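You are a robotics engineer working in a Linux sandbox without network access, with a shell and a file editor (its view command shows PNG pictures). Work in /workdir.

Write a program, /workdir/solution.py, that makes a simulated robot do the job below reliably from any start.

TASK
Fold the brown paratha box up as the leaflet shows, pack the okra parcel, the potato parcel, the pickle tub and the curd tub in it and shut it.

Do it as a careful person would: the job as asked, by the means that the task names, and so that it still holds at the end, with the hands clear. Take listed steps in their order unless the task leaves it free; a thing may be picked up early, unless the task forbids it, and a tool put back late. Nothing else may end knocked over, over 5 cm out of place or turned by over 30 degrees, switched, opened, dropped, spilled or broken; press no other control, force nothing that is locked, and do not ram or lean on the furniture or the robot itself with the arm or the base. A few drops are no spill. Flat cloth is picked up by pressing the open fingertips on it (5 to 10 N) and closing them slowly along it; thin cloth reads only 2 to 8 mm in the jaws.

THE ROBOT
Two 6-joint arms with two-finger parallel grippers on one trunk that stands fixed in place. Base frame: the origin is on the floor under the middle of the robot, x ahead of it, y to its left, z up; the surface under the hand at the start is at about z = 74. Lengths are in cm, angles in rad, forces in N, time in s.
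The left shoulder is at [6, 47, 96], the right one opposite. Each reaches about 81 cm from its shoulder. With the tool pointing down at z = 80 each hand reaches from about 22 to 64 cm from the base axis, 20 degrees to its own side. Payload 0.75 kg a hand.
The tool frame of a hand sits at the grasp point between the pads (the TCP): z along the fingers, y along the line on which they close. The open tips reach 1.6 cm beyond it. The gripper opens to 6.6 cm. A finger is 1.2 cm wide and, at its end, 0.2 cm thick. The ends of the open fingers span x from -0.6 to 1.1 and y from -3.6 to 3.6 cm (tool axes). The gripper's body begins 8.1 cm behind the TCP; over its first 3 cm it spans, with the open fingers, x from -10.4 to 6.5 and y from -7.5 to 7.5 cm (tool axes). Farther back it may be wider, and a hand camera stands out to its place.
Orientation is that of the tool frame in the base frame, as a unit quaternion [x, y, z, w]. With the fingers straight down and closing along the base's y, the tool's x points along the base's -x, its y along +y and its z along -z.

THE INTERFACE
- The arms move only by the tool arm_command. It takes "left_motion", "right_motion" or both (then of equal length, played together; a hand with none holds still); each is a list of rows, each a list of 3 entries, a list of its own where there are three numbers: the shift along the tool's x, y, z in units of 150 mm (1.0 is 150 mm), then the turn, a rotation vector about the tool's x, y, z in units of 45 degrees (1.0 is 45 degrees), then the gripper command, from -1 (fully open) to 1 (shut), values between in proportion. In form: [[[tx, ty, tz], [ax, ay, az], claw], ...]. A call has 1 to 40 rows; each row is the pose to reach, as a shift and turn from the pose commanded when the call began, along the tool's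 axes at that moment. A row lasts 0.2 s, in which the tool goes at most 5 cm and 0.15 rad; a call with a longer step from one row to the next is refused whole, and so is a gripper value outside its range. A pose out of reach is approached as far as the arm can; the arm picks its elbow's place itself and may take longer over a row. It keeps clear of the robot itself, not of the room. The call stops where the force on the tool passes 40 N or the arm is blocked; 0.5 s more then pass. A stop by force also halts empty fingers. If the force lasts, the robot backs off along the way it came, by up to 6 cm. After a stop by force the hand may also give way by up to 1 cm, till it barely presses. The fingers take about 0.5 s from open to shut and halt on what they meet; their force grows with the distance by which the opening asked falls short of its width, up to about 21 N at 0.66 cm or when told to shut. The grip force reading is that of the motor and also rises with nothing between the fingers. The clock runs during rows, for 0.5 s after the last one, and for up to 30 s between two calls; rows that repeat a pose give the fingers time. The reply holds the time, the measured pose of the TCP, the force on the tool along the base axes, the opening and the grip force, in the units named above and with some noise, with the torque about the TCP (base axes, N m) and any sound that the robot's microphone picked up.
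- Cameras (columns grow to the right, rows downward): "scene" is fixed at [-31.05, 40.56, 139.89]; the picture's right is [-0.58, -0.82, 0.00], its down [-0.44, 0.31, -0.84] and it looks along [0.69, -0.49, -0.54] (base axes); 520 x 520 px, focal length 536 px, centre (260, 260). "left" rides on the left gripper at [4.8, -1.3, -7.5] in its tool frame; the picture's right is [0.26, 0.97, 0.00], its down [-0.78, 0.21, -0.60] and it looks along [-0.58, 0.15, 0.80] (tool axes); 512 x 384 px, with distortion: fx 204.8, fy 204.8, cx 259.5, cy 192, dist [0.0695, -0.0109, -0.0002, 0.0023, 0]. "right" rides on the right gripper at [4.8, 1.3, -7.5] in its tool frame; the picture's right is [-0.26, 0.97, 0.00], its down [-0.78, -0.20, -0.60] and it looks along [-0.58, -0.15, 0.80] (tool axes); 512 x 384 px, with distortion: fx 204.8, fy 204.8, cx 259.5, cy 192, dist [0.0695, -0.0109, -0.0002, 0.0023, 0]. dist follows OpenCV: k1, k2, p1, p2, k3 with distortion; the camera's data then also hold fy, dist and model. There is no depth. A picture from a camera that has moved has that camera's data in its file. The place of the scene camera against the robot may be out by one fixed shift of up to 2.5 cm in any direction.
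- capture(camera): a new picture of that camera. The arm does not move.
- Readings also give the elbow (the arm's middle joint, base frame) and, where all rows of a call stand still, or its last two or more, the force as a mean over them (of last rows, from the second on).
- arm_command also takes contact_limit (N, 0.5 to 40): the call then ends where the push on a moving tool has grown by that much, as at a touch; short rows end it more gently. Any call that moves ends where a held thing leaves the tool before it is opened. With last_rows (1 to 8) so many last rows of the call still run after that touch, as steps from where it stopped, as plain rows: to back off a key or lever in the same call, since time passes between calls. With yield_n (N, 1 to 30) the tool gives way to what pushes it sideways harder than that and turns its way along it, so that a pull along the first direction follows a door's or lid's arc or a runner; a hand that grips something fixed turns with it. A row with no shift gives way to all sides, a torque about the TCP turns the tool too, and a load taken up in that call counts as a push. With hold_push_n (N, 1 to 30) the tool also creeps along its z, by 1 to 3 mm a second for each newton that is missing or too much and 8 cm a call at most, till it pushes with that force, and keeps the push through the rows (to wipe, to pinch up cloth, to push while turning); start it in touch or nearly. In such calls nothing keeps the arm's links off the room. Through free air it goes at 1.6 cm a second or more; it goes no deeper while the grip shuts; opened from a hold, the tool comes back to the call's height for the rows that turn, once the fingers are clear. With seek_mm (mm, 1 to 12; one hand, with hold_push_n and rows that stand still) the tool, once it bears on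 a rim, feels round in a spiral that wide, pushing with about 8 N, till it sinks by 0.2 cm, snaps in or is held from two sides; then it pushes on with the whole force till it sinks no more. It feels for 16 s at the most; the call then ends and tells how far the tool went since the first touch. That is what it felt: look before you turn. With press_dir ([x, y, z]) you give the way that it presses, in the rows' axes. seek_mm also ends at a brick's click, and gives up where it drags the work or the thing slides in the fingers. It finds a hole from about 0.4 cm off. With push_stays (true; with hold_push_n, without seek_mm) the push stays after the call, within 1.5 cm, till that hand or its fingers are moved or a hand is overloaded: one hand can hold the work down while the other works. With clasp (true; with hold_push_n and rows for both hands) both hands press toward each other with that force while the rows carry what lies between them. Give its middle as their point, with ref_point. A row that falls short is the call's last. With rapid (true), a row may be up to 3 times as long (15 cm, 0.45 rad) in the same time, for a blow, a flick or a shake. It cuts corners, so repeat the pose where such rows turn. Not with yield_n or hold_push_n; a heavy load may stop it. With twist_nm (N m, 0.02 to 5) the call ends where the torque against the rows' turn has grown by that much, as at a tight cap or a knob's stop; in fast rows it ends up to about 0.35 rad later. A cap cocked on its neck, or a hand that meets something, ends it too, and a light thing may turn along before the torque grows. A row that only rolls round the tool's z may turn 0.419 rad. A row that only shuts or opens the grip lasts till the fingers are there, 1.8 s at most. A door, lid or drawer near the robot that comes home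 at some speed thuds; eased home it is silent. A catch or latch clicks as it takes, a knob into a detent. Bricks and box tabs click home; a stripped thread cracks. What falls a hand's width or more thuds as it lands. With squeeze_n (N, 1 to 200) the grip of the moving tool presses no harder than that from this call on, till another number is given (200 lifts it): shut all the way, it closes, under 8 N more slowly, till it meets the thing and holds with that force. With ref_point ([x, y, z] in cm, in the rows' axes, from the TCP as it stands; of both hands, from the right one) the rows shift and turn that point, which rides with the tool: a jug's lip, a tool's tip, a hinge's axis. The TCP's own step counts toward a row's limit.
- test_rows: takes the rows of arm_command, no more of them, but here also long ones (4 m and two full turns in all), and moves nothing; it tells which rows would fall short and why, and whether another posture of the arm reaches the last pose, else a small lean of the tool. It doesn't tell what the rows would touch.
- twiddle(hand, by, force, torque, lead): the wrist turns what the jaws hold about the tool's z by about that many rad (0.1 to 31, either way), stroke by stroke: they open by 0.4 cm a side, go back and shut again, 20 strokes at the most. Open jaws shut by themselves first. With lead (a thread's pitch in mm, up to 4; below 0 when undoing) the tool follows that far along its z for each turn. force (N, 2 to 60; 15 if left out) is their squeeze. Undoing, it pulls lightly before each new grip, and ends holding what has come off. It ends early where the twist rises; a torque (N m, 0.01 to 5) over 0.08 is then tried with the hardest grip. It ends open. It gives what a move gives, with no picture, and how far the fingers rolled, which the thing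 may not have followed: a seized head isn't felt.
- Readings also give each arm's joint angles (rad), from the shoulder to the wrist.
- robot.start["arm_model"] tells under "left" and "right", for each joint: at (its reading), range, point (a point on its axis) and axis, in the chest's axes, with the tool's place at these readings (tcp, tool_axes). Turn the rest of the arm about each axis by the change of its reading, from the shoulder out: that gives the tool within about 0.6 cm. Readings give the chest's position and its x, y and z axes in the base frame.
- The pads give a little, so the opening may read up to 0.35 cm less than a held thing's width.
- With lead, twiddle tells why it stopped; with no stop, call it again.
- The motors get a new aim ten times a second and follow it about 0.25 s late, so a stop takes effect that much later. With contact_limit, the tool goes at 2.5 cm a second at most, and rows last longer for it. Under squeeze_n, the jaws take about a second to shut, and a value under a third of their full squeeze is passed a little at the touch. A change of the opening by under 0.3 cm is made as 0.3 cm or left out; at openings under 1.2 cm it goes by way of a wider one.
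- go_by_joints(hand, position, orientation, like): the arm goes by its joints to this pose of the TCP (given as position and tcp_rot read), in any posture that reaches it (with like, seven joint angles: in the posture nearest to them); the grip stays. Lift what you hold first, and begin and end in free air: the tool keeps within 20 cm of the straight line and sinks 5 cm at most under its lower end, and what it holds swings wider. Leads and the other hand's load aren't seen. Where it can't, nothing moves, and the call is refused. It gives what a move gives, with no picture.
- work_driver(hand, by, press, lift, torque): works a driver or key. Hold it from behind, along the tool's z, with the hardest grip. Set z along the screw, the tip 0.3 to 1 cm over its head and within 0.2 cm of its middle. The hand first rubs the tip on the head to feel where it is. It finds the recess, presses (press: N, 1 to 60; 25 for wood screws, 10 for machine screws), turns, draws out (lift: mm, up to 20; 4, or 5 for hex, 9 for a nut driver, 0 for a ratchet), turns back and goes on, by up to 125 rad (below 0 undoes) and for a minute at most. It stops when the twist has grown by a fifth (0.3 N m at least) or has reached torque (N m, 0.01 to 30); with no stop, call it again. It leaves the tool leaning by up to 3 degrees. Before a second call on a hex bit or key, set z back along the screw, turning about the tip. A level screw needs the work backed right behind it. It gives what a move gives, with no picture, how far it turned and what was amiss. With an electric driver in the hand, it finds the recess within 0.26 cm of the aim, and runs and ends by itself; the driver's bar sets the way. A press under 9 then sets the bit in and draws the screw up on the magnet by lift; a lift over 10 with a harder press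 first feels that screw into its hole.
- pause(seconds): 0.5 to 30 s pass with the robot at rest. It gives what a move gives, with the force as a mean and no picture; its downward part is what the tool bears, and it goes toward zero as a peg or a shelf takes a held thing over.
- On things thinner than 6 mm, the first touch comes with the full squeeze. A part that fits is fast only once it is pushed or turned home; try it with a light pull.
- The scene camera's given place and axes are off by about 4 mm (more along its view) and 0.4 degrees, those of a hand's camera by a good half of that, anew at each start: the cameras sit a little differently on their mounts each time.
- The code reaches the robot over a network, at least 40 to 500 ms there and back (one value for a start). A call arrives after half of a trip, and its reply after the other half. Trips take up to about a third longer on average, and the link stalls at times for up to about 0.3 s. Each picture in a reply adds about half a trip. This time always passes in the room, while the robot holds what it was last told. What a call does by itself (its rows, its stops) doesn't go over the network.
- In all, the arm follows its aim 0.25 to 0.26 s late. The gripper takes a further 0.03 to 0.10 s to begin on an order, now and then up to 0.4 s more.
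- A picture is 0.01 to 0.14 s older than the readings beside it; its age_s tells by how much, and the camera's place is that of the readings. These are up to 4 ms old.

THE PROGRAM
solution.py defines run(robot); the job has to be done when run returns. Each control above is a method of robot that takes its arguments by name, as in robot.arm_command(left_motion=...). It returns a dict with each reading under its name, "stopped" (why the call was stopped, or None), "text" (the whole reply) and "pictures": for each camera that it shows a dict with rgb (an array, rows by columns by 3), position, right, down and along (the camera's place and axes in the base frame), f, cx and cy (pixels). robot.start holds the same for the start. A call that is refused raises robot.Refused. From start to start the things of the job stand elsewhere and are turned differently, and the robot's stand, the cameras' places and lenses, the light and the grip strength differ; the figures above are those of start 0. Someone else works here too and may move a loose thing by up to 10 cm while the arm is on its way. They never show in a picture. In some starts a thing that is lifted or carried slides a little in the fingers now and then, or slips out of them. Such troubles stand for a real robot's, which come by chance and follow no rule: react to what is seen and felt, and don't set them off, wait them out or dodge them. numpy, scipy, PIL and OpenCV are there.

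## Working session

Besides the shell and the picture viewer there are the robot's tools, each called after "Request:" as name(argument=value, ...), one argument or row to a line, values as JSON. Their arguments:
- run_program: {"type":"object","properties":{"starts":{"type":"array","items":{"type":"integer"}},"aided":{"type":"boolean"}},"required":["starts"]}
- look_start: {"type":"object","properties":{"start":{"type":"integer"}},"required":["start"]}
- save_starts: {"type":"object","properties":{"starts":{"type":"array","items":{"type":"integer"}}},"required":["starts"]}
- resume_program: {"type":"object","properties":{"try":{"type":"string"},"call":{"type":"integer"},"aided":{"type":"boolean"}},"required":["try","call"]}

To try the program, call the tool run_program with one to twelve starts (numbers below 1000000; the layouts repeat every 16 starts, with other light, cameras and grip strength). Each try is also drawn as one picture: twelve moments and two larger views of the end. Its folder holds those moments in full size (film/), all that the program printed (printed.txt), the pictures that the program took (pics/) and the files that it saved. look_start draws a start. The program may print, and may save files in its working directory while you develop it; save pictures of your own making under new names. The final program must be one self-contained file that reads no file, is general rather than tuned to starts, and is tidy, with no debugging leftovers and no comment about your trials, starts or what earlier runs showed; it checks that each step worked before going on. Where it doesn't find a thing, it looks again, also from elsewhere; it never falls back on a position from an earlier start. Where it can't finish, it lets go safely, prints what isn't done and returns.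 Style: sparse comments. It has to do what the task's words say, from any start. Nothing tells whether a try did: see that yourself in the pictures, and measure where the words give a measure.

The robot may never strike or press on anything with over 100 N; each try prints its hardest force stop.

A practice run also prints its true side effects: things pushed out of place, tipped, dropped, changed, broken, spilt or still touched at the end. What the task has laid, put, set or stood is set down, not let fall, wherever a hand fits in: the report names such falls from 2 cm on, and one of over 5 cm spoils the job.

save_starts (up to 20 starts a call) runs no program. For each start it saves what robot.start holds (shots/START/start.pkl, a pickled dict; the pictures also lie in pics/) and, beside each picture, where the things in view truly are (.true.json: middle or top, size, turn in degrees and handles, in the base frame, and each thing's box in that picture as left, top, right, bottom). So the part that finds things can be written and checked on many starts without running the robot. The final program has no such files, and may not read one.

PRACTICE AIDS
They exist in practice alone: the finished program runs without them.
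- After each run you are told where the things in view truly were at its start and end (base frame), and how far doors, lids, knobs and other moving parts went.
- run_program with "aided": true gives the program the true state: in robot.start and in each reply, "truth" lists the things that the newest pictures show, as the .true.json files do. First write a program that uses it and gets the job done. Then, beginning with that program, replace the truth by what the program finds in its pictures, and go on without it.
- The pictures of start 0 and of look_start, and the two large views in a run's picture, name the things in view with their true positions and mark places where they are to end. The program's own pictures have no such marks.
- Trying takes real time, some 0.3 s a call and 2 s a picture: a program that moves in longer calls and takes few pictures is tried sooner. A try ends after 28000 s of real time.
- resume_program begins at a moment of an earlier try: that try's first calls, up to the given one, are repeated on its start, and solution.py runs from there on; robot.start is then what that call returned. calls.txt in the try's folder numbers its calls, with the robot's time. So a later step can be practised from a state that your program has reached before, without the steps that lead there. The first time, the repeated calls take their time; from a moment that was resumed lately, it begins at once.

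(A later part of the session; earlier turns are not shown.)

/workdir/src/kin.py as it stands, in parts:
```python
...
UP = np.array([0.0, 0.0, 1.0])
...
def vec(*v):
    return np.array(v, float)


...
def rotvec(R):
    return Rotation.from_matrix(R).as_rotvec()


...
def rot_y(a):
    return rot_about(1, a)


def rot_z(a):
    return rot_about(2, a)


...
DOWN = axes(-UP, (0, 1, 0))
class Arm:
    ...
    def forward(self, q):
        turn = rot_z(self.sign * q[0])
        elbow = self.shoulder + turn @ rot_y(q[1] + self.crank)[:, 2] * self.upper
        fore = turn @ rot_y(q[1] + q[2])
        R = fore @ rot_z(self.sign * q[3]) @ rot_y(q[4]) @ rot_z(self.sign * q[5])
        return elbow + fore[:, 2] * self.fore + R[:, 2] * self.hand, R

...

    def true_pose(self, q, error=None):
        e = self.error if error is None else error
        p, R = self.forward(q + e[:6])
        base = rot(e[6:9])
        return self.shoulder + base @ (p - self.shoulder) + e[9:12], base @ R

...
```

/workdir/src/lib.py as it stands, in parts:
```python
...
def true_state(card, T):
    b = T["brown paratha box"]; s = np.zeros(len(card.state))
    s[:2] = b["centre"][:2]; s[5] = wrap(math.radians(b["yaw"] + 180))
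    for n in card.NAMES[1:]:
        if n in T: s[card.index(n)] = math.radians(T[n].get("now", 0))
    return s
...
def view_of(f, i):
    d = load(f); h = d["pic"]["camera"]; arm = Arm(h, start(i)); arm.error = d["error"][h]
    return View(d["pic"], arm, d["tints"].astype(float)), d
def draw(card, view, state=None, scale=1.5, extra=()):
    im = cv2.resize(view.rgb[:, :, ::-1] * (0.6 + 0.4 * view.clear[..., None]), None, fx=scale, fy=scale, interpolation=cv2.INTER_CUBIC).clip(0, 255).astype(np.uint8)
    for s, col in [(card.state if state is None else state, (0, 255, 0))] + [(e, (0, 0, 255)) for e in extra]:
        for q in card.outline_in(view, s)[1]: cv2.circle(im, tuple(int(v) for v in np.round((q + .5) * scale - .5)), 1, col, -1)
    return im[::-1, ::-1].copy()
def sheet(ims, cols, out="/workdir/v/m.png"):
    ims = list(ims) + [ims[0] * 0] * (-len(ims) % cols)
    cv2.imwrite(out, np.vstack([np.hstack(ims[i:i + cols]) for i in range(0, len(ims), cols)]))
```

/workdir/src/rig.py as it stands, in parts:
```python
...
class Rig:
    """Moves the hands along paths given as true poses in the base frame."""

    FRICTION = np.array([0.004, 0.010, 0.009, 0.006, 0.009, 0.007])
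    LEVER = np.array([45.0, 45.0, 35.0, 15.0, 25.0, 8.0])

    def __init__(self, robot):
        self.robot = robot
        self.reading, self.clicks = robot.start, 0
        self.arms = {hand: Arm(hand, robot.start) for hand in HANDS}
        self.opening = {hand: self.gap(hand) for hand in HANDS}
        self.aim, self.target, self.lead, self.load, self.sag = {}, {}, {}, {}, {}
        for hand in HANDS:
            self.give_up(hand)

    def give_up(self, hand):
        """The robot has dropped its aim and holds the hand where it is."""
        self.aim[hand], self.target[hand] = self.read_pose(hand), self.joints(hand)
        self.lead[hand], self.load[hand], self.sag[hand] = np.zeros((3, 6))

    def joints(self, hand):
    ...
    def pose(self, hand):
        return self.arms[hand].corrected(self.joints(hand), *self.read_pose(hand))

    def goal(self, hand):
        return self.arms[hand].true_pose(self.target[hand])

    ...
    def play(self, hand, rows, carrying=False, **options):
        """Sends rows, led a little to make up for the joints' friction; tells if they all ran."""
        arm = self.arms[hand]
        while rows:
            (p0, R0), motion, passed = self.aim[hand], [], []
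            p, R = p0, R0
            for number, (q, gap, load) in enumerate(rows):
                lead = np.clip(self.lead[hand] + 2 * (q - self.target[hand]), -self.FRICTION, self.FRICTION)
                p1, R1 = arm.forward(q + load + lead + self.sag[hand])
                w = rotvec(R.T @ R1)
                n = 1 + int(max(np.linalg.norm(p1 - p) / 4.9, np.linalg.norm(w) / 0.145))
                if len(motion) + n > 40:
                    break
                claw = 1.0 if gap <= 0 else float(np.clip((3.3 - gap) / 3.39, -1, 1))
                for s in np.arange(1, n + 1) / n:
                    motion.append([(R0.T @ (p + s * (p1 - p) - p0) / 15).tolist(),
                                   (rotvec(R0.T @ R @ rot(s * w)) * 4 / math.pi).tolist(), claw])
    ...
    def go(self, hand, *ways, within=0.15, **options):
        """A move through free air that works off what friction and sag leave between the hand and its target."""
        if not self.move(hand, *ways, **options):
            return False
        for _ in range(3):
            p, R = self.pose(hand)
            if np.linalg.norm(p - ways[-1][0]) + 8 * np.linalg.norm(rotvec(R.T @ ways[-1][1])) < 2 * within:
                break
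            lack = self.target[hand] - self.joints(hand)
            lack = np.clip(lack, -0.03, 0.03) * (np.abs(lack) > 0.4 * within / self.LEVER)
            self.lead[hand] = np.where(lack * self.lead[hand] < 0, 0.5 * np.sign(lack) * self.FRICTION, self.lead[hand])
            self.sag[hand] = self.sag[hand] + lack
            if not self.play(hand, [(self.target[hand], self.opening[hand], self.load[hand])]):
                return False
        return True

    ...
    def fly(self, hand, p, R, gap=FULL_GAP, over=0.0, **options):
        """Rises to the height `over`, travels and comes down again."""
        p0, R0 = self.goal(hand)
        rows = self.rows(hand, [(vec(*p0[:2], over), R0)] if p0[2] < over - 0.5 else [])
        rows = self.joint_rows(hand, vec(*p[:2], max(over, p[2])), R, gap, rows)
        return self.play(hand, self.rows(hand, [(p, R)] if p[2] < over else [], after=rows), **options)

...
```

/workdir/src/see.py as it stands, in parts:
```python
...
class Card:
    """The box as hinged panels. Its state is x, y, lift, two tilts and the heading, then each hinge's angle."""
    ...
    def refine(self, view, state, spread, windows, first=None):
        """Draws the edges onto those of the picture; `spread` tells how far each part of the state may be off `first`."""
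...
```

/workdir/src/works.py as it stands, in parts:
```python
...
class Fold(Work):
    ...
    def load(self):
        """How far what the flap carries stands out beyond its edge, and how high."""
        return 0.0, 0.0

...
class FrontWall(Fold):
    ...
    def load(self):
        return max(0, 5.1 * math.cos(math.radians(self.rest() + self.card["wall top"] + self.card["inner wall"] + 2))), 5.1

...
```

```bash
cd /workdir/src; cat b0.py b1.py b2.py ph.py folds.py lg.py t12.py t13.py f6.py; cat t11.py
```

```text
"""builds a bench of pictures with refined true states"""
from lib import *
out=[]
for d in sorted(glob.glob("/workdir/runs/065_start*")):
    i=int(d.split("start")[1]); L=open(d+"/log.txt").read()
    sees={int(m) for m in re.findall(r"^SEE (\d+) [lr] share",L,re.M)}
    cks=[int(m) for m in re.findall(r"^CK \d+ call (\d+)",L,re.M)]
    for f in sorted(glob.glob(d+"/p*.pkl")):
        n=int(f[-8:-4])
        if n not in sees: continue
        D=load(f); T=D["truth"]; b=T["brown paratha box"]
        if b["tilt"]>1.5 or n-b["call"]>1 or abs(b["centre"][2]-74.1)>0.15: continue
        c=Card(); s=true_state(c,T)
        if np.abs((s-D["state"])[:2]).max()>6: continue
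        out.append((f,i,sum(n>k for k in cks)))
print(len(out),np.bincount([o[2] for o in out])); pickle.dump(out,open("bench.pkl","wb"))
"""discriminative power of the score, hinge by hinge"""
from lib import *
from multiprocessing import Pool
import collections
B=pickle.load(open("bench.pkl","rb"))[::int(sys.argv[1])]
RANGE={"side":(0,111),"ear":(-28,120),"wing":(0,111),"flap":(0,111),"front wall":(0,70),"inner wall":(0,111),"back wall":(0,96),"lid":(-20,99)}
def one(a):
    f,i,step=a; v,d=view_of(f,i); c=Card(); s=true_state(c,d["truth"]); n=int(f[-8:-4])
    s=c.refine(v,s,np.r_[3,3,0,0,0,0.2,np.zeros(len(c.hinges))],(7,4,3,2))[0]; out=[]
    names=list(d["unsure"]) if len(sys.argv)<3 else [k for k in c.NAMES if re.search(sys.argv[2],k)]
    for name in names:
        if name in d["locked"] or name not in d["truth"] or d["truth"][name]["call"]!=n: continue
        lo,hi=next(r for k,r in RANGE.items() if name.endswith(k)); true=math.degrees(s[c.index(name)])
        A=np.arange(lo,hi+1,3.0); S=[]
        for x in A:
            t=s.copy(); t[c.index(name)]=math.radians(x); S.append(c.score(v,t))
        S=np.array(S); near=np.abs(A-true)<=7; far=np.abs(A-true)>12
        if near.any(): out.append((name,f[-27:-4].split("/",1)[-1] if 0 else "%d:%d:%d"%(int(f.split("/")[-2][:3]),i,n),round(true),int(A[far][S[far].argmax()]),S[near].max()-S[far].max()))
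    return out
t=time.time()
with Pool(2) as p: R=sum(p.map(one,B),[])
G=collections.defaultdict(list)
for r in R: G[re.sub("left |right ","",r[0])].append(r)
for k,v in G.items():
    m=np.array([r[-1] for r in v]); print(k,len(v),"wrong %d weak %d"%((m<0).sum(),((m>=0)&(m<8)).sum()),"median %.0f"%np.median(m)," ".join("%s %s %d>%d %.0f;"%(r[1],r[0][0],*r[2:]) for r in sorted(v,key=lambda r:r[-1])[:5]))
print("%.0f s"%(time.time()-t))
from lib import *
B=pickle.load(open("bench.pkl","rb"))[::3]; R=[]
for f,i,step in B:
    v,d=view_of(f,i); c=Card(); s=true_state(c,d["truth"]); n=int(f[-8:-4])
    s=c.refine(v,s,np.r_[3,3,0,0,0,0.2,np.zeros(len(c.hinges))],(7,4,3,2))[0]
    P=c.placed(c.edge_panel,c.edge,s); px=v.project(P); al=v.project(c.placed(c.edge_panel,c.edge+0.5*c.tangent,s))-px; ln=np.linalg.norm(al,axis=1)+1e-9; nn=al[:,::-1]*(1,-1)/ln[:,None]
    seen=(v.sample(v.clear,px)>0.5)&c.creased; seen[seen]=~c.hidden(P[seen],v.p,s)
    for k in set(c.edge_panel[seen]):
        m=seen&(c.edge_panel==k); name=c.NAMES[k]
        if m.sum()<6 or d["truth"].get(name,{}).get("call")!=n or name=="wall top": continue
        prof=v.sample(v.colours[0],px[m,None]+np.array([-5,-3,0,3,5])[:,None]*nn[m,None])
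        R.append((k,abs(math.degrees(s[5+k])),np.abs(np.median(prof[:,:2].mean(1)-prof[:,3:].mean(1))),np.median(np.abs(prof[:,:2].mean(1)-prof[:,3:].mean(1))),np.median(v.edge_profile(px[m],nn[m],vec(-1.2,0,1.2)).max(1))))
R=np.array(R)
for lo,hi in ((0,3),(3,10),(10,18),(18,28),(28,45),(45,70),(70,120)):
    m=(R[:,1]>=lo)&(R[:,1]<hi); print(lo,hi,m.sum(),*[np.percentile(R[m,j],(5,25,50,75,95)).round(3).tolist() for j in (2,3,4)])
#!/usr/bin/env python3
"""ph.py run starts step(ck number) [regex]: event lines of one step"""
import sys,re,glob
run=int(sys.argv[1]); k=int(sys.argv[3]); pat=sys.argv[4] if len(sys.argv)>4 else "^[A-Z]"
ds=sorted(glob.glob("/workdir/runs/%03d_start*"%run),key=lambda d:int(d.split("start")[1]))
for d in ds:
    s=d.split("start")[1]
    if sys.argv[2]!="all" and s not in sys.argv[2].split(","): continue
    ck=0; print("==",s)
    for l in open(d+"/log.txt"):
        if l.startswith("CK"): ck=int(l.split()[1]); continue
        l=re.sub(r"  +"," ",l.strip()).replace("[ ","[").replace(" ]","]")
        if ck==k and re.search(pat,l):
            if l.startswith("BALK"): l="BALK "+l.split()[1]+" "+" ".join(re.findall(r"line (\d+, in \w+)",l))+" "+(re.findall(r"'\s*((?:self|if|shop|rig)[^']{0,50})",l)+[""])[0]
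            if l.startswith("SEE"): l=re.sub(r"share (\S+) \[.*?\] \S+ err",r"\1",l)
            print(l[:int(sys.argv[5]) if len(sys.argv)>5 else 170])
#!/usr/bin/env python3
"""folds.py run starts step: one line per fold stroke"""
import sys,re,glob
run=int(sys.argv[1]); ks=[int(k) for k in sys.argv[3].split(",")]
for d in sorted(glob.glob("/workdir/runs/%03d_start*"%run),key=lambda d:int(d.split("start")[1])):
    s=d.split("start")[1]
    if sys.argv[2]!="all" and s not in sys.argv[2].split(","): continue
    ck=0; out=[]; cur=None; L=open(d+"/log.txt").read().split("\n")
    for i,l in enumerate(L):
        if l.startswith("CK"): ck=int(l.split()[1])
        if ck not in ks: continue
        if l.startswith("BALK"): out.append("BALK"+l.split()[1])
        m=re.match(r"TAKE (\d+) (.*) rest (\d+) inside (\S+) depth (\S+) skew (\S+)",l)
        if m:
            sh="".join(w[0] for w in m[2].split()); 
            ang=lambda l:float((re.findall(r" %s=(-?\d+)(?: |$)"%sh,l)+["0"])[0])
            r0=ang(L[i-1]); peak=0; to="-"
            for j in range(i+1,len(L)):
                if L[j].startswith("BEND"): to=L[j].split()[-1]
                if L[j][:1].isdigit(): peak=max(peak,ang(L[j])); last=ang(L[j])
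                if re.match("SEE|BALK|TAKE|CK",L[j]): break
            out.append("%s@%s[k%s i%s d%s] %s/%.0f>%s/%.0f>%.0f"%(sh,m[1],m[6],m[4],m[5],m[3],r0,to,peak,last))
    print("==",s," | ".join(out))
#!/usr/bin/env python3
"""lg.py run start from to [angles regex]: compact call log in the box frame"""
import sys,re,glob,math,numpy as np
d=glob.glob("/workdir/runs/%03d_start%s"%(int(sys.argv[1]),sys.argv[2]))[0]
a,b=int(sys.argv[3]),int(sys.argv[4]); keep=sys.argv[5].split(",") if len(sys.argv)>5 else None
num=lambda s:np.array([float(v) for v in re.findall(r"-?\d+\.?\d*(?:e-?\d+)?",s)])
for l in open(d+"/log.txt"):
    l=re.sub(r"  +"," ",l.strip())
    m=re.match(r"(\d+) t([\d.]+) (\w) (\d+) at \[(.*?)\] err \[(.*?)\] \[(.*?)\] F \[(.*?)\] gap (\S+) (\S+) ?(.*?)(?:\| \[(.*?)\] (\S+) (.*))?$",l)
    if m:
        n=int(m[1])
        if not a<=n<=b: continue
        c=num(m[12]) if m[12] else np.array([0,0,74]); h=math.radians(float(m[13] or 0)); B=np.array([[math.cos(h),math.sin(h),0],[-math.sin(h),math.cos(h),0],[0,0,1]])
        p=B@(num(m[5])-(c[0],c[1],74)); e=B@num(m[6]); F=B@num(m[8])
        ang=" ".join(w for w in (m[14] or "").split() if keep is None or w.split("=")[0] in keep or "=" not in w)
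        ex=re.sub(r"stopped in row (\d+) \(.*?\): the (held|force|push|\w+).*",r"STOP\1:\2",m[11])
        f=lambda v,k:",".join("%.*f"%(k,x) for x in v)
        print(n,m[3]+m[4],f(p,1),"e"+f(e,1),"F"+f(F,0),"g%s/%.0f"%(m[9],float(m[10])),ex[:40],"|",f(c[:2],1),m[13],ang)
    else:
        m=re.match(r"[A-Z]+ (\d+)",l)
        if m and a<=int(m[1])<=b: print(l[:150])
from lib import *
run,i=int(sys.argv[1]),int(sys.argv[2]); ims=[]
for n in sys.argv[3].split(","):
    f=sorted(glob.glob(f"/workdir/runs/{run:03d}_start{i}/p*.pkl"),key=lambda f:abs(int(f[-8:-4])-int(n)))[0]
    v,d=view_of(f,i); c=Card(); c.state=d["state"]
    im=draw(c,v,true_state(c,d["truth"]),float(sys.argv[5]) if len(sys.argv)>5 else 1.0,[c.state]); cv2.putText(im,f[-8:-4],(5,20),0,0.6,(255,255,0),2); ims.append(im)
sheet(ims,int(sys.argv[4]) if len(sys.argv)>4 else 3)
from lib import *
ims=[]
for a in sys.argv[1].split(","):
    run,i,n=map(int,a.split(":"))
    f=sorted(glob.glob(f"/workdir/runs/{run:03d}_start{i}/p*.pkl"),key=lambda f:abs(int(f[-8:-4])-int(n)))[0]
    im=load(f)["pic"]["rgb"][::-1,::-1,::-1].copy(); s=float(sys.argv[3]) if len(sys.argv)>3 else 1
    im=cv2.resize(im,None,fx=s,fy=s,interpolation=cv2.INTER_CUBIC); cv2.putText(im,"%d:%s"%(i,f[-8:-4]),(5,20),0,0.6,(255,255,0),2); ims.append(im)
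sheet(ims,int(sys.argv[2]) if len(sys.argv)>2 else 3)
import sys,re,glob,math,numpy as np,collections
num=lambda s:np.array([float(v) for v in re.findall(r"-?\d+\.?\d*(?:e-?\d+)?",s)])
rows=[]
for run in sys.argv[1].split(","):
  for d in sorted(glob.glob("/workdir/runs/%03d_start*"%int(run))):
    L=open(d+"/log.txt").read().split("\n")
    for i,l in enumerate(L):
        m=re.match(r"TAKE (\d+) (.*) rest 0 inside (\S+) depth (\S+) skew (\S+)",l)
        if not m: continue
        sh="".join(w[0] for w in m[2].split()); ang=lambda l:float((re.findall(r" %s=(-?\d+)(?: |$)"%sh,l)+["0"])[0])
        peak=0;n=0
        for j in range(i+1,len(L)):
            if L[j][:1].isdigit(): peak=max(peak,ang(L[j])); n+=1
            if re.match("SEE|BALK|TAKE|CK",L[j]): break
        g=re.search(r"err \[(.*?)\] \[(.*?)\] F \[(.*?)\] gap (\S+) (\S+)",L[i-1]); g0=re.search(r"F \[(.*?)\] gap (\S+) (\S+)",L[i-2])
        k=0
        while re.match(r"\d+ t\S+ \w 1 ",L[i-2-k]): k+=1
        rows.append((d[-2:].strip("t"),sh,int(m[5]),float(m[3]),float(m[4]),k,num(g[3])[2],num(g0[1])[2],float(g[4]),float(g[5]),peak))
def by(name,f):
    G=collections.defaultdict(list)
    for r in rows: G[f(r)].append(r[-1])
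    print(name," ".join("%s:%d/%d/%d"%(k,sum(p<5 for p in v),sum(5<=p<20 for p in v),sum(p>=20 for p in v)) for k,v in sorted(G.items())))
by("start",lambda r:int(r[0])); by("flap",lambda r:r[1]); by("skew",lambda r:abs(r[2])); by("inside",lambda r:round(r[3]/0.3)*3); by("depth",lambda r:round(r[4]*20)*5); by("steps",lambda r:r[5]); by("F",lambda r:round(r[6]/4)*4); by("F0",lambda r:round(r[7]/4)*4); by("sq",lambda r:round(r[9]/2)*2); by("gap",lambda r:round(r[8]*5)*2)
"""smoke test with a robot that follows its commands"""
from lib import *
import traceback
class Refused(Exception): pass
class Bot:
    Refused=Refused
    def __init__(s,i):
        s.start=start(i); s.r={k:v for k,v in s.start.items() if k not in("pictures","arm_model")}
        s.arms={h:Arm(h,s.start) for h in HANDS}
        s.q={h:np.array(s.r[h+"_joint angles"])[Arm.USED] for h in HANDS}
        s.calls=s.rows=s.pics=0; s.width={h:0 for h in HANDS}; s.click=0; s.worst=9; s.where=""
    def arm_command(s,left_motion=None,right_motion=None,**kw):
        h="left" if left_motion else "right"; m=left_motion or right_motion
        assert 1<=len(m)<=40
        a=s.arms[h]; p0,R0=a.forward(s.q[h]); p,R=p0,R0
        for t,w,c in m:
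            p1,R1=p0+R0@np.array(t)*15,R0@rot(np.array(w)*math.pi/4)
            assert np.linalg.norm(p1-p)<=5 and np.linalg.norm(rotvec(R.T@R1))<=0.15 and -1<=c<=1 and np.isfinite(t+w).all()
            p,R=p1,R1; s.q[h],spare=a.inverse(p,R,s.q[h])
            lim=min(14*np.minimum(s.q[h]-a.range[:,0],a.range[:,1]-s.q[h]).min(),spare,a.off_trunk(p,R)+0.8)
            if lim<0: print("      LIMIT",s.calls,h,p,"%.1f"%lim,s.q[h],[f.name for f in traceback.extract_stack()[-7:-2]]) if s.where!=s.calls else 0; s.where=s.calls
        q=np.zeros(7); q[Arm.USED]=s.q[h]; s.calls+=1; s.rows+=len(m)
        s.r=dict(s.r,stopped=None,text="heard: click, click" if s.click else ""); s.r[h+"_joint angles"]=list(q); s.r[h+"_position"]=list(p)
        s.r[h+"_finger_gap"]=max(min(3.3-3.39*c,6.6),s.width[h]); s.r[h+"_finger_force"]=9; s.r[h+"_ft_force"]=[0,0,20]
        return s.r
class V:
    def __init__(s): s.clear=s.bare=np.ones((9,9))
    def project(s,p): return p[...,:2]*0+4
    sample=staticmethod(View.sample)
def view(self,hand): B.pics+=1; return V()
Eyes.view=view
Arm.give=lambda *a:np.zeros(6)
Rig.FRICTION=Rig.FRICTION*0
Card.track=lambda self,view,unsure:0.9
def spot(self,view,near,reach):
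    t=TRUE[self.name]
    if np.linalg.norm(t[:2]-near[:2])>reach+1: return False
    self.place=vec(*t[:2],near[2],t[3]); return True
Item.spot=spot
_b=Pack.bring
def bring(self,hand,item,p,R):
    B.width[hand]=B.r[hand+"_finger_gap"]=item.WIDTH; ok=_b(self,hand,item,p,R); B.width[hand]=0
    if ok: TRUE[item.name]=self.last[3].copy()
    return ok
Pack.bring=bring
_r=Pack.route
def route(self,item):
    t=time.time(); w=self.last=_r(self,item); print("      route",item.name,w[0],w[1],w[2]*(1,1,1,57.3),w[3]*(1,1,1,57.3),"%.1fs"%(time.time()-t)); return w
Pack.route=route
_l=Roll.latch
def latch(self,top): B.click=1; _l(self,top); B.click=0
Roll.latch=latch
_h=Held.do
def hdo(self,*o): B.width["left"]=0.5; _h(self,*o); B.width["left"]=0
Held.do=hdo
_p=Shop.plan
def plan(self,work):
    t=time.time(); pl=_p(self,work); b,s,m=self.rate(work,self.card.place[None]); room=self.room_for(work.shapes,self.card.place[None])[0]
    if pl or s[0]<0.3 or room<0: print("   ",work.title[-22:],work.options[b[0]],"slack %.1f room %.1f"%(s[0],room),*(("->",np.round(pl[0]*(1,1,57.3)),pl[1]) if pl else ()),"%.1fs"%(time.time()-t))
    return pl
Shop.plan=plan
for i in map(int,sys.argv[1].split(',')):
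    B=Bot(i); J=Job(B); room=Room.__new__(Room); room.edge,room.distance,J.eyes.card.state,err=pickle.load(open(f'/tmp/room{i}.pkl','rb'))
    T=load(sorted(glob.glob(f"/workdir/runs/063_start{i}/p*.pkl"))[19])["truth"]
    TRUE={n:vec(*T[n]["centre"][:2],74,math.radians(T[n].get("yaw",0))+(math.pi/2 if "parcel" in n else 0)) for n in [o.name for o in order()]}
    for h in HANDS: J.rig.arms[h].error=err[h]; J.rig.give_up(h)
    J.shop=Shop(J.rig,J.eyes,room); print(i,J.eyes.card.place*(1,1,57.3))
    out=[]
    for s in J.steps[1:]:
        c=B.calls,B.rows,B.pics
        try: s()
        except Exception: traceback.print_exc(limit=-3); break
        out.append("%s %d/%d/%d"%(s.__name__,B.calls-c[0],B.rows-c[1],B.pics-c[2]))
    print("  ",*out)
```

```bash
cd /workdir/src; python3 f5.py; grep -h "stopped in row" ../runs/065_start*/log.txt | sed -E 's/.*stopped in row [0-9]+ \([^)]*\): //' | cut -c1-60 | sed -E 's/[0-9.]+/N/g' | sort | uniq -c | sort -rn | head; grep -h "out of reach" ../runs/065_start*/log.txt | wc -l
```

```text
0 [0. 0. 0. 0.] 1.7328708082770667 0.0 0.0
1 [22.6 56.4 13.4  9.7] 3.638898718677123 -20.272363263811382 3.2925946254259517
2 [  0.   18.5  14.4 -26. ] 5.8488755607661345 -3.8213136420556304 1.663422925419894
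3 [ 0.   0.   8.3 12.4] 3.807988077349751 -0.3331089329461339 0.602406033485304
4 [ 0.  -0.  26.9 -0.8] 5.320121059755853 -0.3174061833709395 1.6037143283248136
5 [  0.    0.    0.  -31.1] 3.8612808336208997 0.11999637537359961 0.8317161197812071
[[ -1.3 -12.5  -6.9  -2.1  -4.8  -3.4]
 [  2.9  -7.   -1.1   2.2   0.1   1.6]
 [  3.6  -1.8   3.2   2.6   2.2   2.7]
 [  3.6   2.7   5.6   3.8   2.    2.8]
 [  3.2   6.5   6.6   3.    1.4   2.3]
 [  3.8   9.6   6.5   3.5   1.3   1.5]
 [  3.6  11.7   6.3   3.3   1.6   2.6]
 [  3.5  13.    6.9   3.    1.9   1.6]
 [  3.3  12.6   7.1   2.6   2.3   2.3]]
[[2.5 5.4 5.7 3.9 6.  6.2]
 [2.3 5.3 5.3 4.  4.7 6.6]
 [2.1 5.3 4.4 4.1 4.9 6.6]
 [2.2 4.7 4.2 4.3 5.1 7.3]
 [2.  4.2 3.7 4.1 5.2 6.7]
 [1.9 3.8 4.1 4.2 5.9 7.1]
 [2.  4.5 3.7 3.7 5.4 5.5]
 [1.9 4.5 4.1 3.5 5.8 6.5]
 [2.  4.6 3.9 4.2 5.8 6.4]]
1 [ 0.8 -2.3] [ 0.8 -2. ]
2 [-0.5  8.8] [0.1 7.3]
3 [0.8 2.3] [0.4 3.4]
4 [ 3.1 -1.2] [-0.5  5.3]
     87 the held thing left the tool; the commanded pose is now the 
     36 the force on the tool passed its limit at N N (the readings
      2 the arm was blocked (forearm on something outside); the comm
      1 the arm was blocked; the commanded pose is now the measured 
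6
```

```bash
cd /workdir/src; cp -r ../src ../src_065; python3 - <<'EOF'
import re
s=open('kin.py').read()
s=s.replace('''    def true_pose(self, q, error=None):''','''    def droop(self, q):
        """How far the joints must be driven past q to bear the weight of the arm, and to overcome their friction."""
        fore = rot_y(q[1] + q[2])
        hand = fore @ rot_z(self.sign * q[3]) @ rot_y(q[4]) * self.hand
        out = vec(self.upper * math.sin(q[1] + self.crank), self.fore * fore[0, 2], hand[0, 2])
        weight = vec(0, -out @ (0.24, 0.5, 0.15), -out @ (0, 0.18, 0.15), 0, 0.27 * hand[2, 0], 0)
        return weight / 1e3, vec(3.2, max(0.72 * abs(weight[1]) - 1.8, 5), 6.2, 2.8, 2.8, 2.3) / 1e3

    def true_pose(self, q, error=None):''')
open('kin.py','w').write(s)
s=open('rig.py').read()
s=s.replace('''    FRICTION = np.array([0.004, 0.010, 0.009, 0.006, 0.009, 0.007])
''','')
s=s.replace('''            self.give_up(hand)

    def give_up''','''            self.give_up(hand)
            p, R = self.aim[hand]
            if np.linalg.norm(rotvec(R.T @ DOWN)) < 0.05:
                self.aim[hand] = p + 0.7 * UP, DOWN

    def give_up''')
s=s.replace('''        self.lead[hand], self.load[hand], self.sag[hand] = np.zeros((3, 6))
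''','''        self.lead[hand] = -self.arms[hand].droop(self.target[hand])[0]
        self.load[hand], self.sag[hand] = np.zeros((2, 6))
''')
s=s.replace('''                lead = np.clip(self.lead[hand] + 2 * (q - self.target[hand]), -self.FRICTION, self.FRICTION)
                p1, R1 = arm.forward(q + load + lead + self.sag[hand])''','''                weight, friction = arm.droop(q)
                lead = np.clip(self.lead[hand] + 6 * (q - self.target[hand]), -friction, friction)
                p1, R1 = arm.forward(q + weight + load + lead + self.sag[hand])''')
s=s.replace('''        for _ in range(3):
            p, R = self.pose(hand)''','''        for _ in range(4):
            p, R = self.pose(hand)''')
s=s.replace('''            self.lead[hand] = np.where(lack * self.lead[hand] < 0, 0.5 * np.sign(lack) * self.FRICTION, self.lead[hand])
            self.sag[hand] = self.sag[hand] + lack
''','''            full = 0.85 * np.sign(lack) * self.arms[hand].droop(self.target[hand])[1]
            led = self.lead[hand] * full >= 0.8 * full ** 2
            self.lead[hand] = np.where(led, self.lead[hand], full)
            self.sag[hand] = np.clip(self.sag[hand] + led * lack, -0.035, 0.035)
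''')
s=s.replace('''        p0, R0 = self.goal(hand)
        rows = self.rows(hand, [(vec(*p0[:2], over)''','''        p0, R0 = self.goal(hand)
        self.sag[hand] = 0.6 * self.sag[hand]
        rows = self.rows(hand, [(vec(*p0[:2], over)''')
open('rig.py','w').write(s)
EOF
OMP_NUM_THREADS=1 python3 b1.py 1 wing; grep -n "def go" -A 20 rig.py
```

```text
lid wing 598 wrong 195 weak 256 median 0 65:5:369 l 1>108 -29; 65:10:716 r 89>111 -29; 65:13:577 l 1>111 -29; 65:4:597 l 1>57 -29; 65:10:707 r 89>111 -26;
38 s
39:    def goal(self, hand):
40-        return self.arms[hand].true_pose(self.target[hand])
41-
42-    def gap(self, hand):
43-        return self.reading[hand + "_finger_gap"]
44-
45-    def squeeze(self, hand):
46-        return self.reading[hand + "_finger_force"]
47-
48-    def force(self, hand):
49-        return np.array(self.reading[hand + "_ft_force"])
50-
51-    def look(self, camera):
52-        picture = dict(self.robot.capture(camera=camera)["pictures"][camera])
53-        picture["camera"] = camera
54-        if camera in HANDS:
55-            picture["joints"], picture["gap"] = self.joints(camera), self.gap(camera)
56-        return picture
57-
58-    def last(self, hand, rows):
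59-        return rows[-1] if rows else (self.target[hand], self.opening[hand], self.load[hand])
--
118:    def go(self, hand, *ways, within=0.15, **options):
119-        """A move through free air that works off what friction and sag leave between the hand and its target."""
120-        if not self.move(hand, *ways, **options):
121-            return False
122-        for _ in range(4):
123-            p, R = self.pose(hand)
124-            if np.linalg.norm(p - ways[-1][0]) + 8 * np.linalg.norm(rotvec(R.T @ ways[-1][1])) < 2 * within:
125-                break
126-            lack = self.target[hand] - self.joints(hand)
127-            lack = np.clip(lack, -0.03, 0.03) * (np.abs(lack) > 0.4 * within / self.LEVER)
128-            full = 0.85 * np.sign(lack) * self.arms[hand].droop(self.target[hand])[1]
129-            led = self.lead[hand] * full >= 0.8 * full ** 2
130-            self.lead[hand] = np.where(led, self.lead[hand], full)
131-            self.sag[hand] = np.clip(self.sag[hand] + led * lack, -0.035, 0.035)
132-            if not self.play(hand, [(self.target[hand], self.opening[hand], self.load[hand])]):
133-                return False
134-        return True
135-
136-    def joint_rows(self, hand, p, R, gap, after=()):
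137-        """A way through free air by the joints, which keeps the wrist from winding up; never lower than its ends."""
138-        arm, q0, rows = self.arms[hand], self.last(hand, after)[0], list(after)
```

```bash
cd /workdir/src; sed -i 's/key=lambda r:r\[-1\])\[:5\]/key=lambda r:r[-1])[:int(os.environ.get("N",5))]/' b1.py; N=24 OMP_NUM_THREADS=1 python3 b1.py 1
```

```text
side 177 wrong 5 weak 33 median 53 65:6:100 l 21>36 -32; 65:6:566 r 83>102 -2; 65:4:83 l 35>75 -2; 65:13:86 l 40>69 -1; 65:13:113 l 29>54 -0; 65:0:230 l 89>33 0; 65:10:534 l 85>0 0; 65:13:705 l 82>0 0; 65:3:595 l 89>0 0; 65:6:286 l 77>36 0; 65:7:650 l 79>0 0; 65:5:122 r 81>96 0; 65:4:85 l 35>48 0; 65:0:85 l 49>78 0; 65:6:179 l 77>30 1; 65:10:100 l 82>30 2; 65:5:138 l 20>6 2; 65:6:57 l 18>6 2; 65:0:129 r 2>15 3; 65:6:138 l 30>75 3; 65:2:129 r 5>18 3; 65:7:113 r 1>15 4; 65:7:128 r 20>3 4; 65:5:655 r 82>96 5;
front ear 44 wrong 4 weak 6 median 25 65:8:223 r -34>14 -2; 65:7:171 r -18>14 -0; 65:6:100 l 0>62 -0; 65:11:178 r -12>11 -0; 65:0:176 r -9>-28 0; 65:3:233 r -10>-28 0; 65:4:194 r -7>-28 0; 65:5:111 r -9>-28 0; 65:6:238 r -12>-28 0; 65:8:255 l 68>-28 0; 65:13:294 l 65>-1 12; 65:5:172 l -14>-28 19; 65:10:89 l -11>-28 19; 65:8:107 l -14>-28 19; 65:6:168 l 0>-13 22; 65:2:183 r 76>89 22; 65:11:102 l -3>-16 22; 65:10:176 r 74>89 23; 65:4:250 r 76>89 23; 65:11:194 r 73>86 23; 65:13:264 r 78>92 24; 65:8:239 r 76>89 25; 65:3:249 r 76>89 26; 65:7:89 l -1>14 29;
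back ear 77 wrong 1 weak 17 median 27 65:11:102 l -3>-16 -2; 65:10:89 l -11>-28 0; 65:10:697 l 64>-28 0; 65:10:697 r 69>-28 0; 65:11:178 r -12>-28 0; 65:3:233 r -10>-28 0; 65:3:297 r -8>-28 0; 65:4:112 l -5>-28 0; 65:4:194 r -7>-28 0; 65:5:111 r -9>-28 0; 65:5:172 l -16>-28 0; 65:6:100 l 0>-28 0; 65:6:238 r -12>-28 0; 65:7:89 l -1>-28 0; 65:7:171 r -18>-4 0; 65:8:107 l -14>-28 0; 65:13:135 l -7>-22 1; 65:6:168 l 0>14 5; 65:0:685 r 87>74 12; 65:8:843 r 90>77 14; 65:4:688 l 86>101 15; 65:8:843 l 74>89 15; 65:5:249 l 76>89 19; 65:3:101 l -2>11 20;
inner wall 55 wrong 0 weak 2 median 25 65:5:267 i 12>0 5; 65:13:348 i 14>0 7; 65:11:257 i 16>3 8; 65:10:236 i 16>3 9; 65:3:336 i 0>12 9; 65:3:434 i 0>18 9; 65:4:326 i 16>3 10; 65:2:286 i 87>111 10; 65:3:400 i 0>15 10; 65:3:348 i 0>15 11; 65:3:324 i 0>30 11; 65:6:397 i 83>111 13; 65:3:412 i 0>15 13; 65:0:334 i 80>111 13; 65:3:375 i 0>15 15; 65:7:324 i 82>111 17; 65:8:316 i 15>3 17; 65:3:363 i 0>15 19; 65:4:313 i 6>18 21; 65:7:247 i 0>15 21; 65:0:291 i 16>3 21; 65:4:372 i 88>111 22; 65:6:352 i 16>3 23; 65:13:388 i 85>111 23;
front wall 71 wrong 0 weak 15 median 139 65:10:428 f 47>0 0; 65:11:385 f 49>0 0; 65:11:414 f 50>0 0; 65:13:484 f 51>0 0; 65:13:504 f 49>0 0; 65:2:396 f 8>21 0; 65:5:392 f 50>0 0; 65:5:430 f 51>0 0; 65:6:469 f 49>0 0; 65:6:499 f 50>0 0; 65:6:526 f 50>0 0; 65:7:483 f 50>0 0; 65:7:536 f 51>0 0; 65:8:473 f 51>0 0; 65:8:524 f 13>0 0; 65:3:522 f 0>36 20; 65:2:450 f 9>21 21; 65:2:424 f 9>24 22; 65:3:478 f 0>36 26; 65:3:537 f 0>36 27; 65:3:505 f 0>39 34; 65:2:476 f 9>30 37; 65:5:487 f 37>51 42; 65:7:439 f 50>63 44;
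lid wing 73 wrong 25 weak 26 median 2 65:4:597 l 1>57 -29; 65:4:507 l 0>36 -23; 65:4:652 l 1>60 -18; 65:3:687 l 1>30 -16; 65:4:563 l 1>60 -16; 65:4:528 l 1>57 -15; 65:4:545 l 1>60 -14; 65:11:543 l 23>66 -9; 65:4:580 l 0>63 -9; 65:7:590 l 0>30 -8; 65:7:562 l 0>30 -6; 65:2:541 l 0>30 -4; 65:2:528 l 0>30 -3; 65:2:505 l 0>30 -3; 65:8:717 r 0>21 -2; 65:8:816 r 0>21 -2; 65:2:516 l 1>30 -2; 65:8:790 r 0>15 -1; 65:11:557 l 32>45 -1; 65:2:572 l 0>18 -1; 65:8:703 r 1>18 -1; 65:8:729 r 0>15 -0; 65:4:494 l 0>33 -0; 65:7:603 l 18>0 -0;
lid flap 40 wrong 4 weak 13 median 11 65:4:720 l 1>81 -9; 65:10:561 l 0>15 -1; 65:5:570 l 0>12 -1; 65:0:557 l 14>0 -0; 65:0:540 l 0>15 0; 65:2:824 l 64>33 0; 65:2:803 l 64>33 0; 65:3:607 l 0>15 0; 65:2:815 l 64>33 0; 65:7:667 l 20>6 1; 65:5:596 l 0>15 1; 65:5:612 l 14>0 3; 65:3:621 l 20>6 4; 65:13:722 l 22>9 5; 65:10:588 l 22>9 6; 65:5:582 l 0>15 7; 65:10:547 l 0>15 8; 65:10:573 l 0>15 8; 65:2:677 l 23>9 10; 65:0:587 l 33>78 11; 65:7:683 l 37>75 11; 65:13:735 l 32>75 13; 65:5:803 l 66>78 17; 65:5:777 l 66>51 17;
back wall 51 wrong 2 weak 3 median 342 65:4:757 b 0>30 -3; 65:10:1037 b 0>15 -3; 65:10:761 b 0>15 0; 65:2:836 b 0>12 0; 65:5:818 b 0>15 0; 65:10:1057 b 0>15 31; 65:3:935 b 0>18 63; 65:5:1026 b 0>15 71; 65:5:1008 b 0>15 82; 65:3:959 b 0>18 83; 65:3:933 b 0>15 114; 65:3:957 b 0>15 129; 65:4:722 b 0>15 186; 65:0:720 b 19>3 193; 65:10:737 b 0>15 210; 65:3:961 b 0>15 232; 65:2:815 b 0>84 239; 65:10:725 b 0>15 283; 65:4:742 b 0>96 294; 65:3:963 b 0>15 295; 65:2:803 b 0>96 303; 65:10:716 b 0>15 305; 65:4:720 b 0>96 310; 65:2:824 b 0>93 316;
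lid 18 wrong 0 weak 0 median 153 65:3:935 l 0>25 57; 65:3:959 l 0>25 79; 65:3:933 l 0>19 84; 65:3:957 l 0>19 85; 65:4:722 l 0>-14 103; 65:2:824 l 0>-20 128; 65:2:815 l 0>-17 129; 65:2:803 l 0>-20 130; 65:3:961 l 0>13 152; 65:5:777 l 0>-17 154; 65:5:803 l 0>-20 155; 65:5:790 l 0>-20 157; 65:10:737 l 0>19 161; 65:10:716 l 0>-17 171; 65:0:720 l 1>-20 183; 65:4:720 l 0>-14 204; 65:10:725 l 0>-14 217; 65:8:882 l 26>1 337;
45 s
```

```bash
cd /workdir/src; cat > t15.py <<'EOF'
from lib import *
ims=[]
for a in sys.argv[1].split(","):
    run,i,n=map(int,a.split(":"))
    f=sorted(glob.glob(f"/workdir/runs/{run:03d}_start{i}/p*.pkl"),key=lambda f:abs(int(f[-8:-4])-int(n)))[0]
    v,d=view_of(f,i); c=Card(); s=true_state(c,d["truth"])
    s=c.refine(v,s,np.r_[3,3,0,0,0,0.2,np.zeros(len(c.hinges))],(7,4,3,2))[0]
    im=draw(c,v,s,float(sys.argv[3]) if len(sys.argv)>3 else 1); cv2.putText(im,"%d:%s"%(i,f[-8:-4]),(5,20),0,0.6,(255,255,0),2); ims.append(im)
sheet(ims,int(sys.argv[2]) if len(sys.argv)>2 else 3)
EOF
python3 t15.py 65:4:597,65:3:687,65:11:543,65:7:590,65:8:717,65:4:720,65:6:100,65:4:83,65:0:587 3
```

```text
(no output)
```

View /workdir/v/m.png

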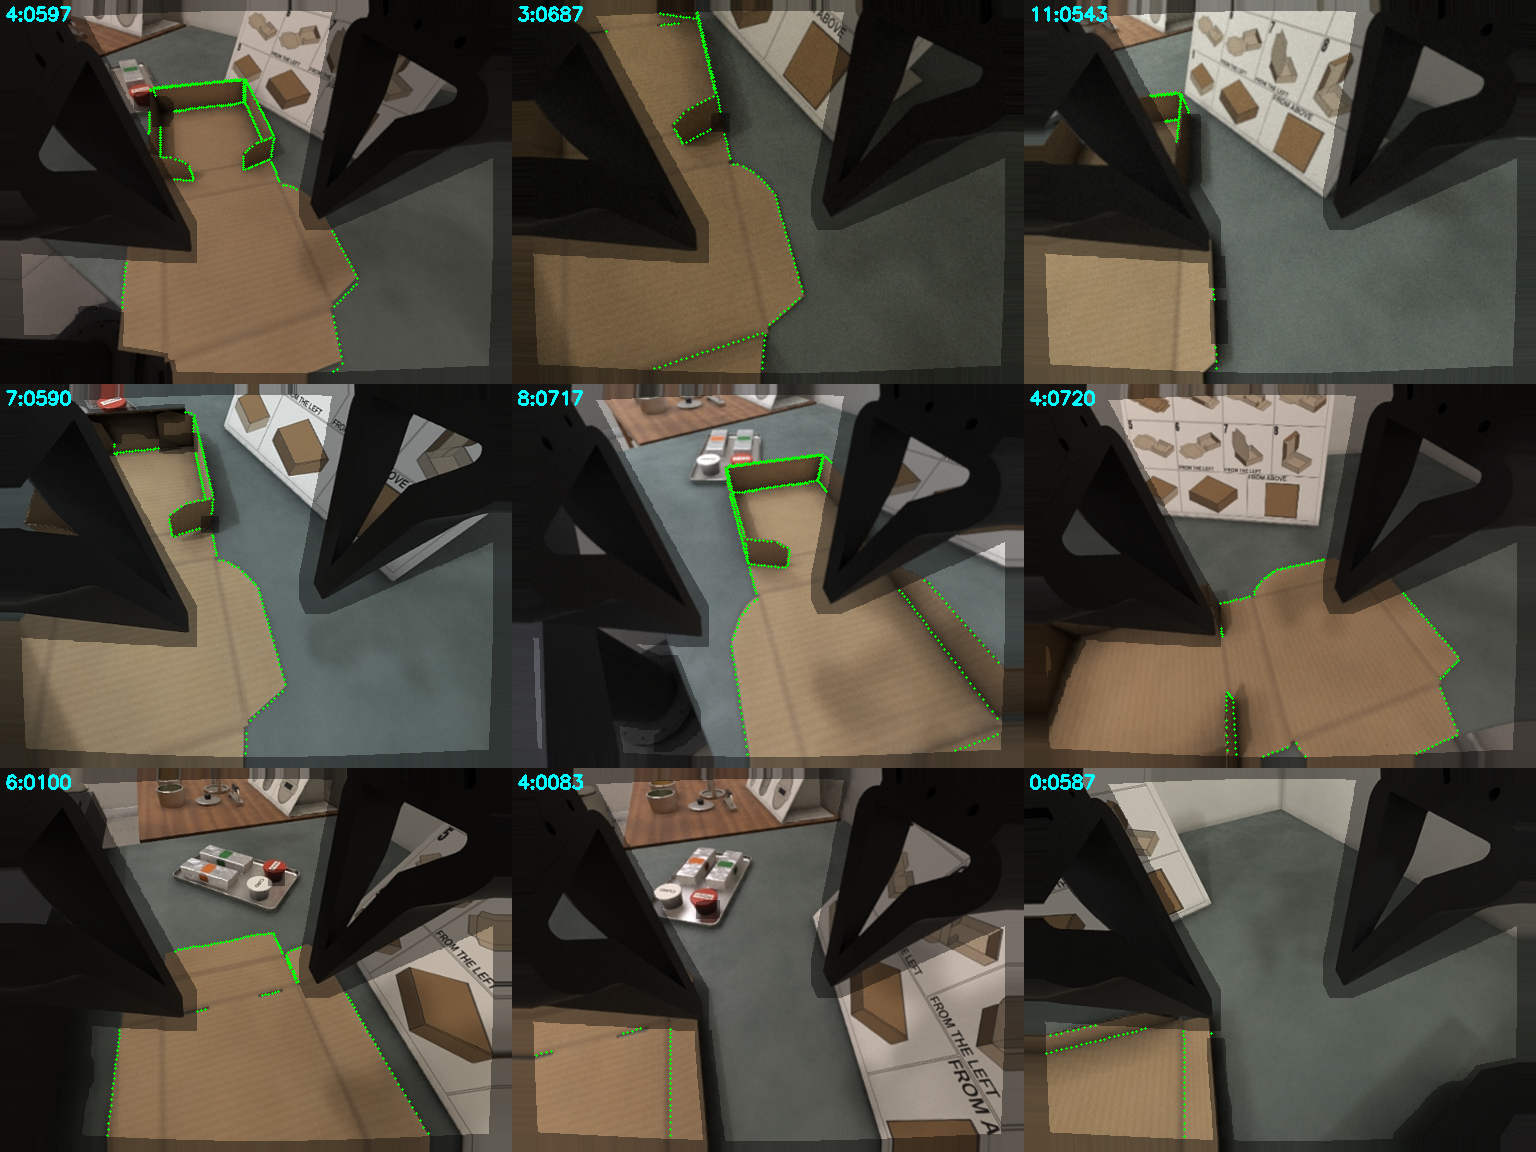

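```bash
cd /workdir/src; cat > cks.py <<'EOF'
#!/usr/bin/env python3
"""cks.py run [names]: true angles at each checkpoint"""
import sys,re,glob
run=int(sys.argv[1]); keep=sys.argv[2].split(",") if len(sys.argv)>2 else None; ks=[int(k) for k in sys.argv[3].split(",")] if len(sys.argv)>3 else None
for d in sorted(glob.glob("/workdir/runs/%03d_start*"%run),key=lambda d:int(d.split("start")[1])):
    out=[]; cur={}; fail=""; t0=0
    for l in open(d+"/log.txt"):
        if l[:1].isdigit() and "|" in l:
            for k,v in re.findall(r" (\w+)=(-?\d+)",l.split("|")[1]): cur[k]=v
        if l.startswith("FAIL"): fail="!"
        if l.startswith("CK"):
            k=int(l.split()[1]); t=int(l.split()[5])
            if ks is None or k in ks: out.append("%d%s(%ds) "%(k,fail,t-t0)+("/".join(cur.get(n,"0") for n in keep) if keep else ""))
            fail=""; t0=t
    print(d.split("start")[1].rjust(2)," | ".join(out))
EOF
chmod +x cks.py; ./cks.py 65 ls,rs,lfe,rfe,fw,wt,iw 2,3,4,5,6; ./cks.py 65
```

```text
 0 2(197s) 89/83/-36/-9/0/0/0 | 3(168s) 75/76/64/76/1/1/0 | 4(89s) 76/76/64/77/1/1/80 | 5(42s) 73/76/64/76/20/1/80 | 6(119s) 89/89/90/90/90/90/90
 2 2(233s) 82/92/-6/-36/0/0/0 | 3(132s) 69/78/68/75/1/1/0 | 4(105s) 69/78/68/76/1/1/87 | 5(50s) 69/78/69/76/26/2/87 | 6!(287s) 82/79/68/76/9/1/85
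 3 2(289s) 89/84/-39/-10/0/0/0 | 3!(138s) 90/58/70/74/3/-1/-2 | 4!(150s) 90/67/72/73/3/5/-4 | 5!(158s) 90/67/72/73/3/-1/2 | 6!(40s) 89/67/72/73/-2/1/1
 4 2!(384s) 81/93/-5/-37/0/0/0 | 3(142s) 68/78/70/75/-3/1/0 | 4(149s) 68/78/70/76/1/1/88 | 5(57s) 69/78/71/76/27/2/88 | 6(116s) 89/89/90/90/90/87/92
 5 2(193s) 82/80/-14/-10/0/0/0 | 3(135s) 66/65/69/77/0/0/0 | 4(93s) 67/65/70/78/0/1/80 | 5(43s) 67/65/70/78/24/2/81 | 6!(185s) 82/82/76/79/37/2/82
 6 2(299s) 76/83/-6/-12/0/0/0 | 3(150s) 72/77/68/76/1/1/1 | 4(113s) 75/77/67/77/1/1/83 | 5(42s) 69/76/68/77/24/2/84 | 6!(166s) 76/82/77/81/50/1/84
 7 2(191s) 77/84/-6/-18/0/0/0 | 3(115s) 71/77/64/80/-2/1/0 | 4(120s) 70/77/65/81/1/1/82 | 5(40s) 69/77/65/80/25/1/82 | 6!(244s) 80/84/80/84/51/27/78
 8 2(269s) 84/90/-14/-34/0/0/0 | 3(124s) 69/80/66/74/0/0/0 | 4(92s) 84/80/67/75/0/1/84 | 5(44s) 73/78/68/76/26/2/85 | 6(262s) 89/89/90/90/90/87/92
 9 
10 2(174s) 81/90/-11/-37/0/0/0 | 3(110s) 67/79/69/73/1/1/0 | 4(134s) 65/79/70/74/1/7/88 | 5(23s) 65/78/70/74/20/2/89 | 6!(189s) 86/90/85/88/52/28/85
11 2(191s) 80/82/-4/-12/0/0/0 | 3(113s) 71/70/68/72/-2/1/0 | 4(109s) 71/70/68/73/1/1/77 | 5(39s) 71/70/69/73/24/2/78 | 6(146s) 89/89/90/90/90/86/93
13 2(342s) 82/93/-8/-36/0/0/0 | 3(140s) 66/77/65/78/1/1/0 | 4(116s) 81/78/69/78/1/1/85 | 5(47s) 73/78/69/78/24/2/86 | 6!(309s) 84/88/83/86/51/28/82
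 0 1(74s)  | 2(197s)  | 3(168s)  | 4(89s)  | 5(42s)  | 6(119s)  | 7(307s)  | 8(35s)  | 9(56s)  | 10(221s)  | 11!(20s) 
 2 1(88s)  | 2(233s)  | 3(132s)  | 4(105s)  | 5(50s)  | 6!(287s)  | 7(454s)  | 8!(90s)  | 9!(79s)  | 10(238s)  | 11(99s) 
 3 1(70s)  | 2(289s)  | 3!(138s)  | 4!(150s)  | 5!(158s)  | 6!(40s)  | 7!(219s)  | 8!(14s)  | 9!(35s)  | 10(183s)  | 11(148s) 
 4 1(92s)  | 2!(384s)  | 3(142s)  | 4(149s)  | 5(57s)  | 6(116s)  | 7!(368s)  | 8(76s)  | 9!(136s)  | 10(380s) 
 5 1(75s)  | 2(193s)  | 3(135s)  | 4(93s)  | 5(43s)  | 6!(185s)  | 7(317s)  | 8!(88s)  | 9!(72s)  | 10!(336s)  | 11!(110s) 
 6 1(75s)  | 2(299s)  | 3(150s)  | 4(113s)  | 5(42s)  | 6!(166s)  | 7!(130s)  | 8!(0s)  | 9!(0s)  | 10!(0s)  | 11!(0s) 
 7 1(64s)  | 2(191s)  | 3(115s)  | 4(120s)  | 5(40s)  | 6!(244s)  | 7!(305s)  | 8!(15s)  | 9!(14s)  | 10!(14s)  | 11!(26s) 
 8 1(79s)  | 2(269s)  | 3(124s)  | 4(92s)  | 5(44s)  | 6(262s)  | 7!(350s)  | 8(46s)  | 9(66s)  | 10(288s)  | 11!(78s) 
 9 
10 1(66s)  | 2(174s)  | 3(110s)  | 4(134s)  | 5(23s)  | 6!(189s)  | 7(235s)  | 8!(60s)  | 9!(97s)  | 10(380s)  | 11!(111s) 
11 1(68s)  | 2(191s)  | 3(113s)  | 4(109s)  | 5(39s)  | 6(146s)  | 7!(174s)  | 8!(0s)  | 9!(0s)  | 10!(0s)  | 11!(0s) 
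13 1(78s)  | 2(342s)  | 3(140s)  | 4(116s)  | 5(47s)  | 6!(309s)  | 7!(331s)  | 8!(17s)  | 9!(17s)  | 10!(17s)  | 11!(18s) 
```

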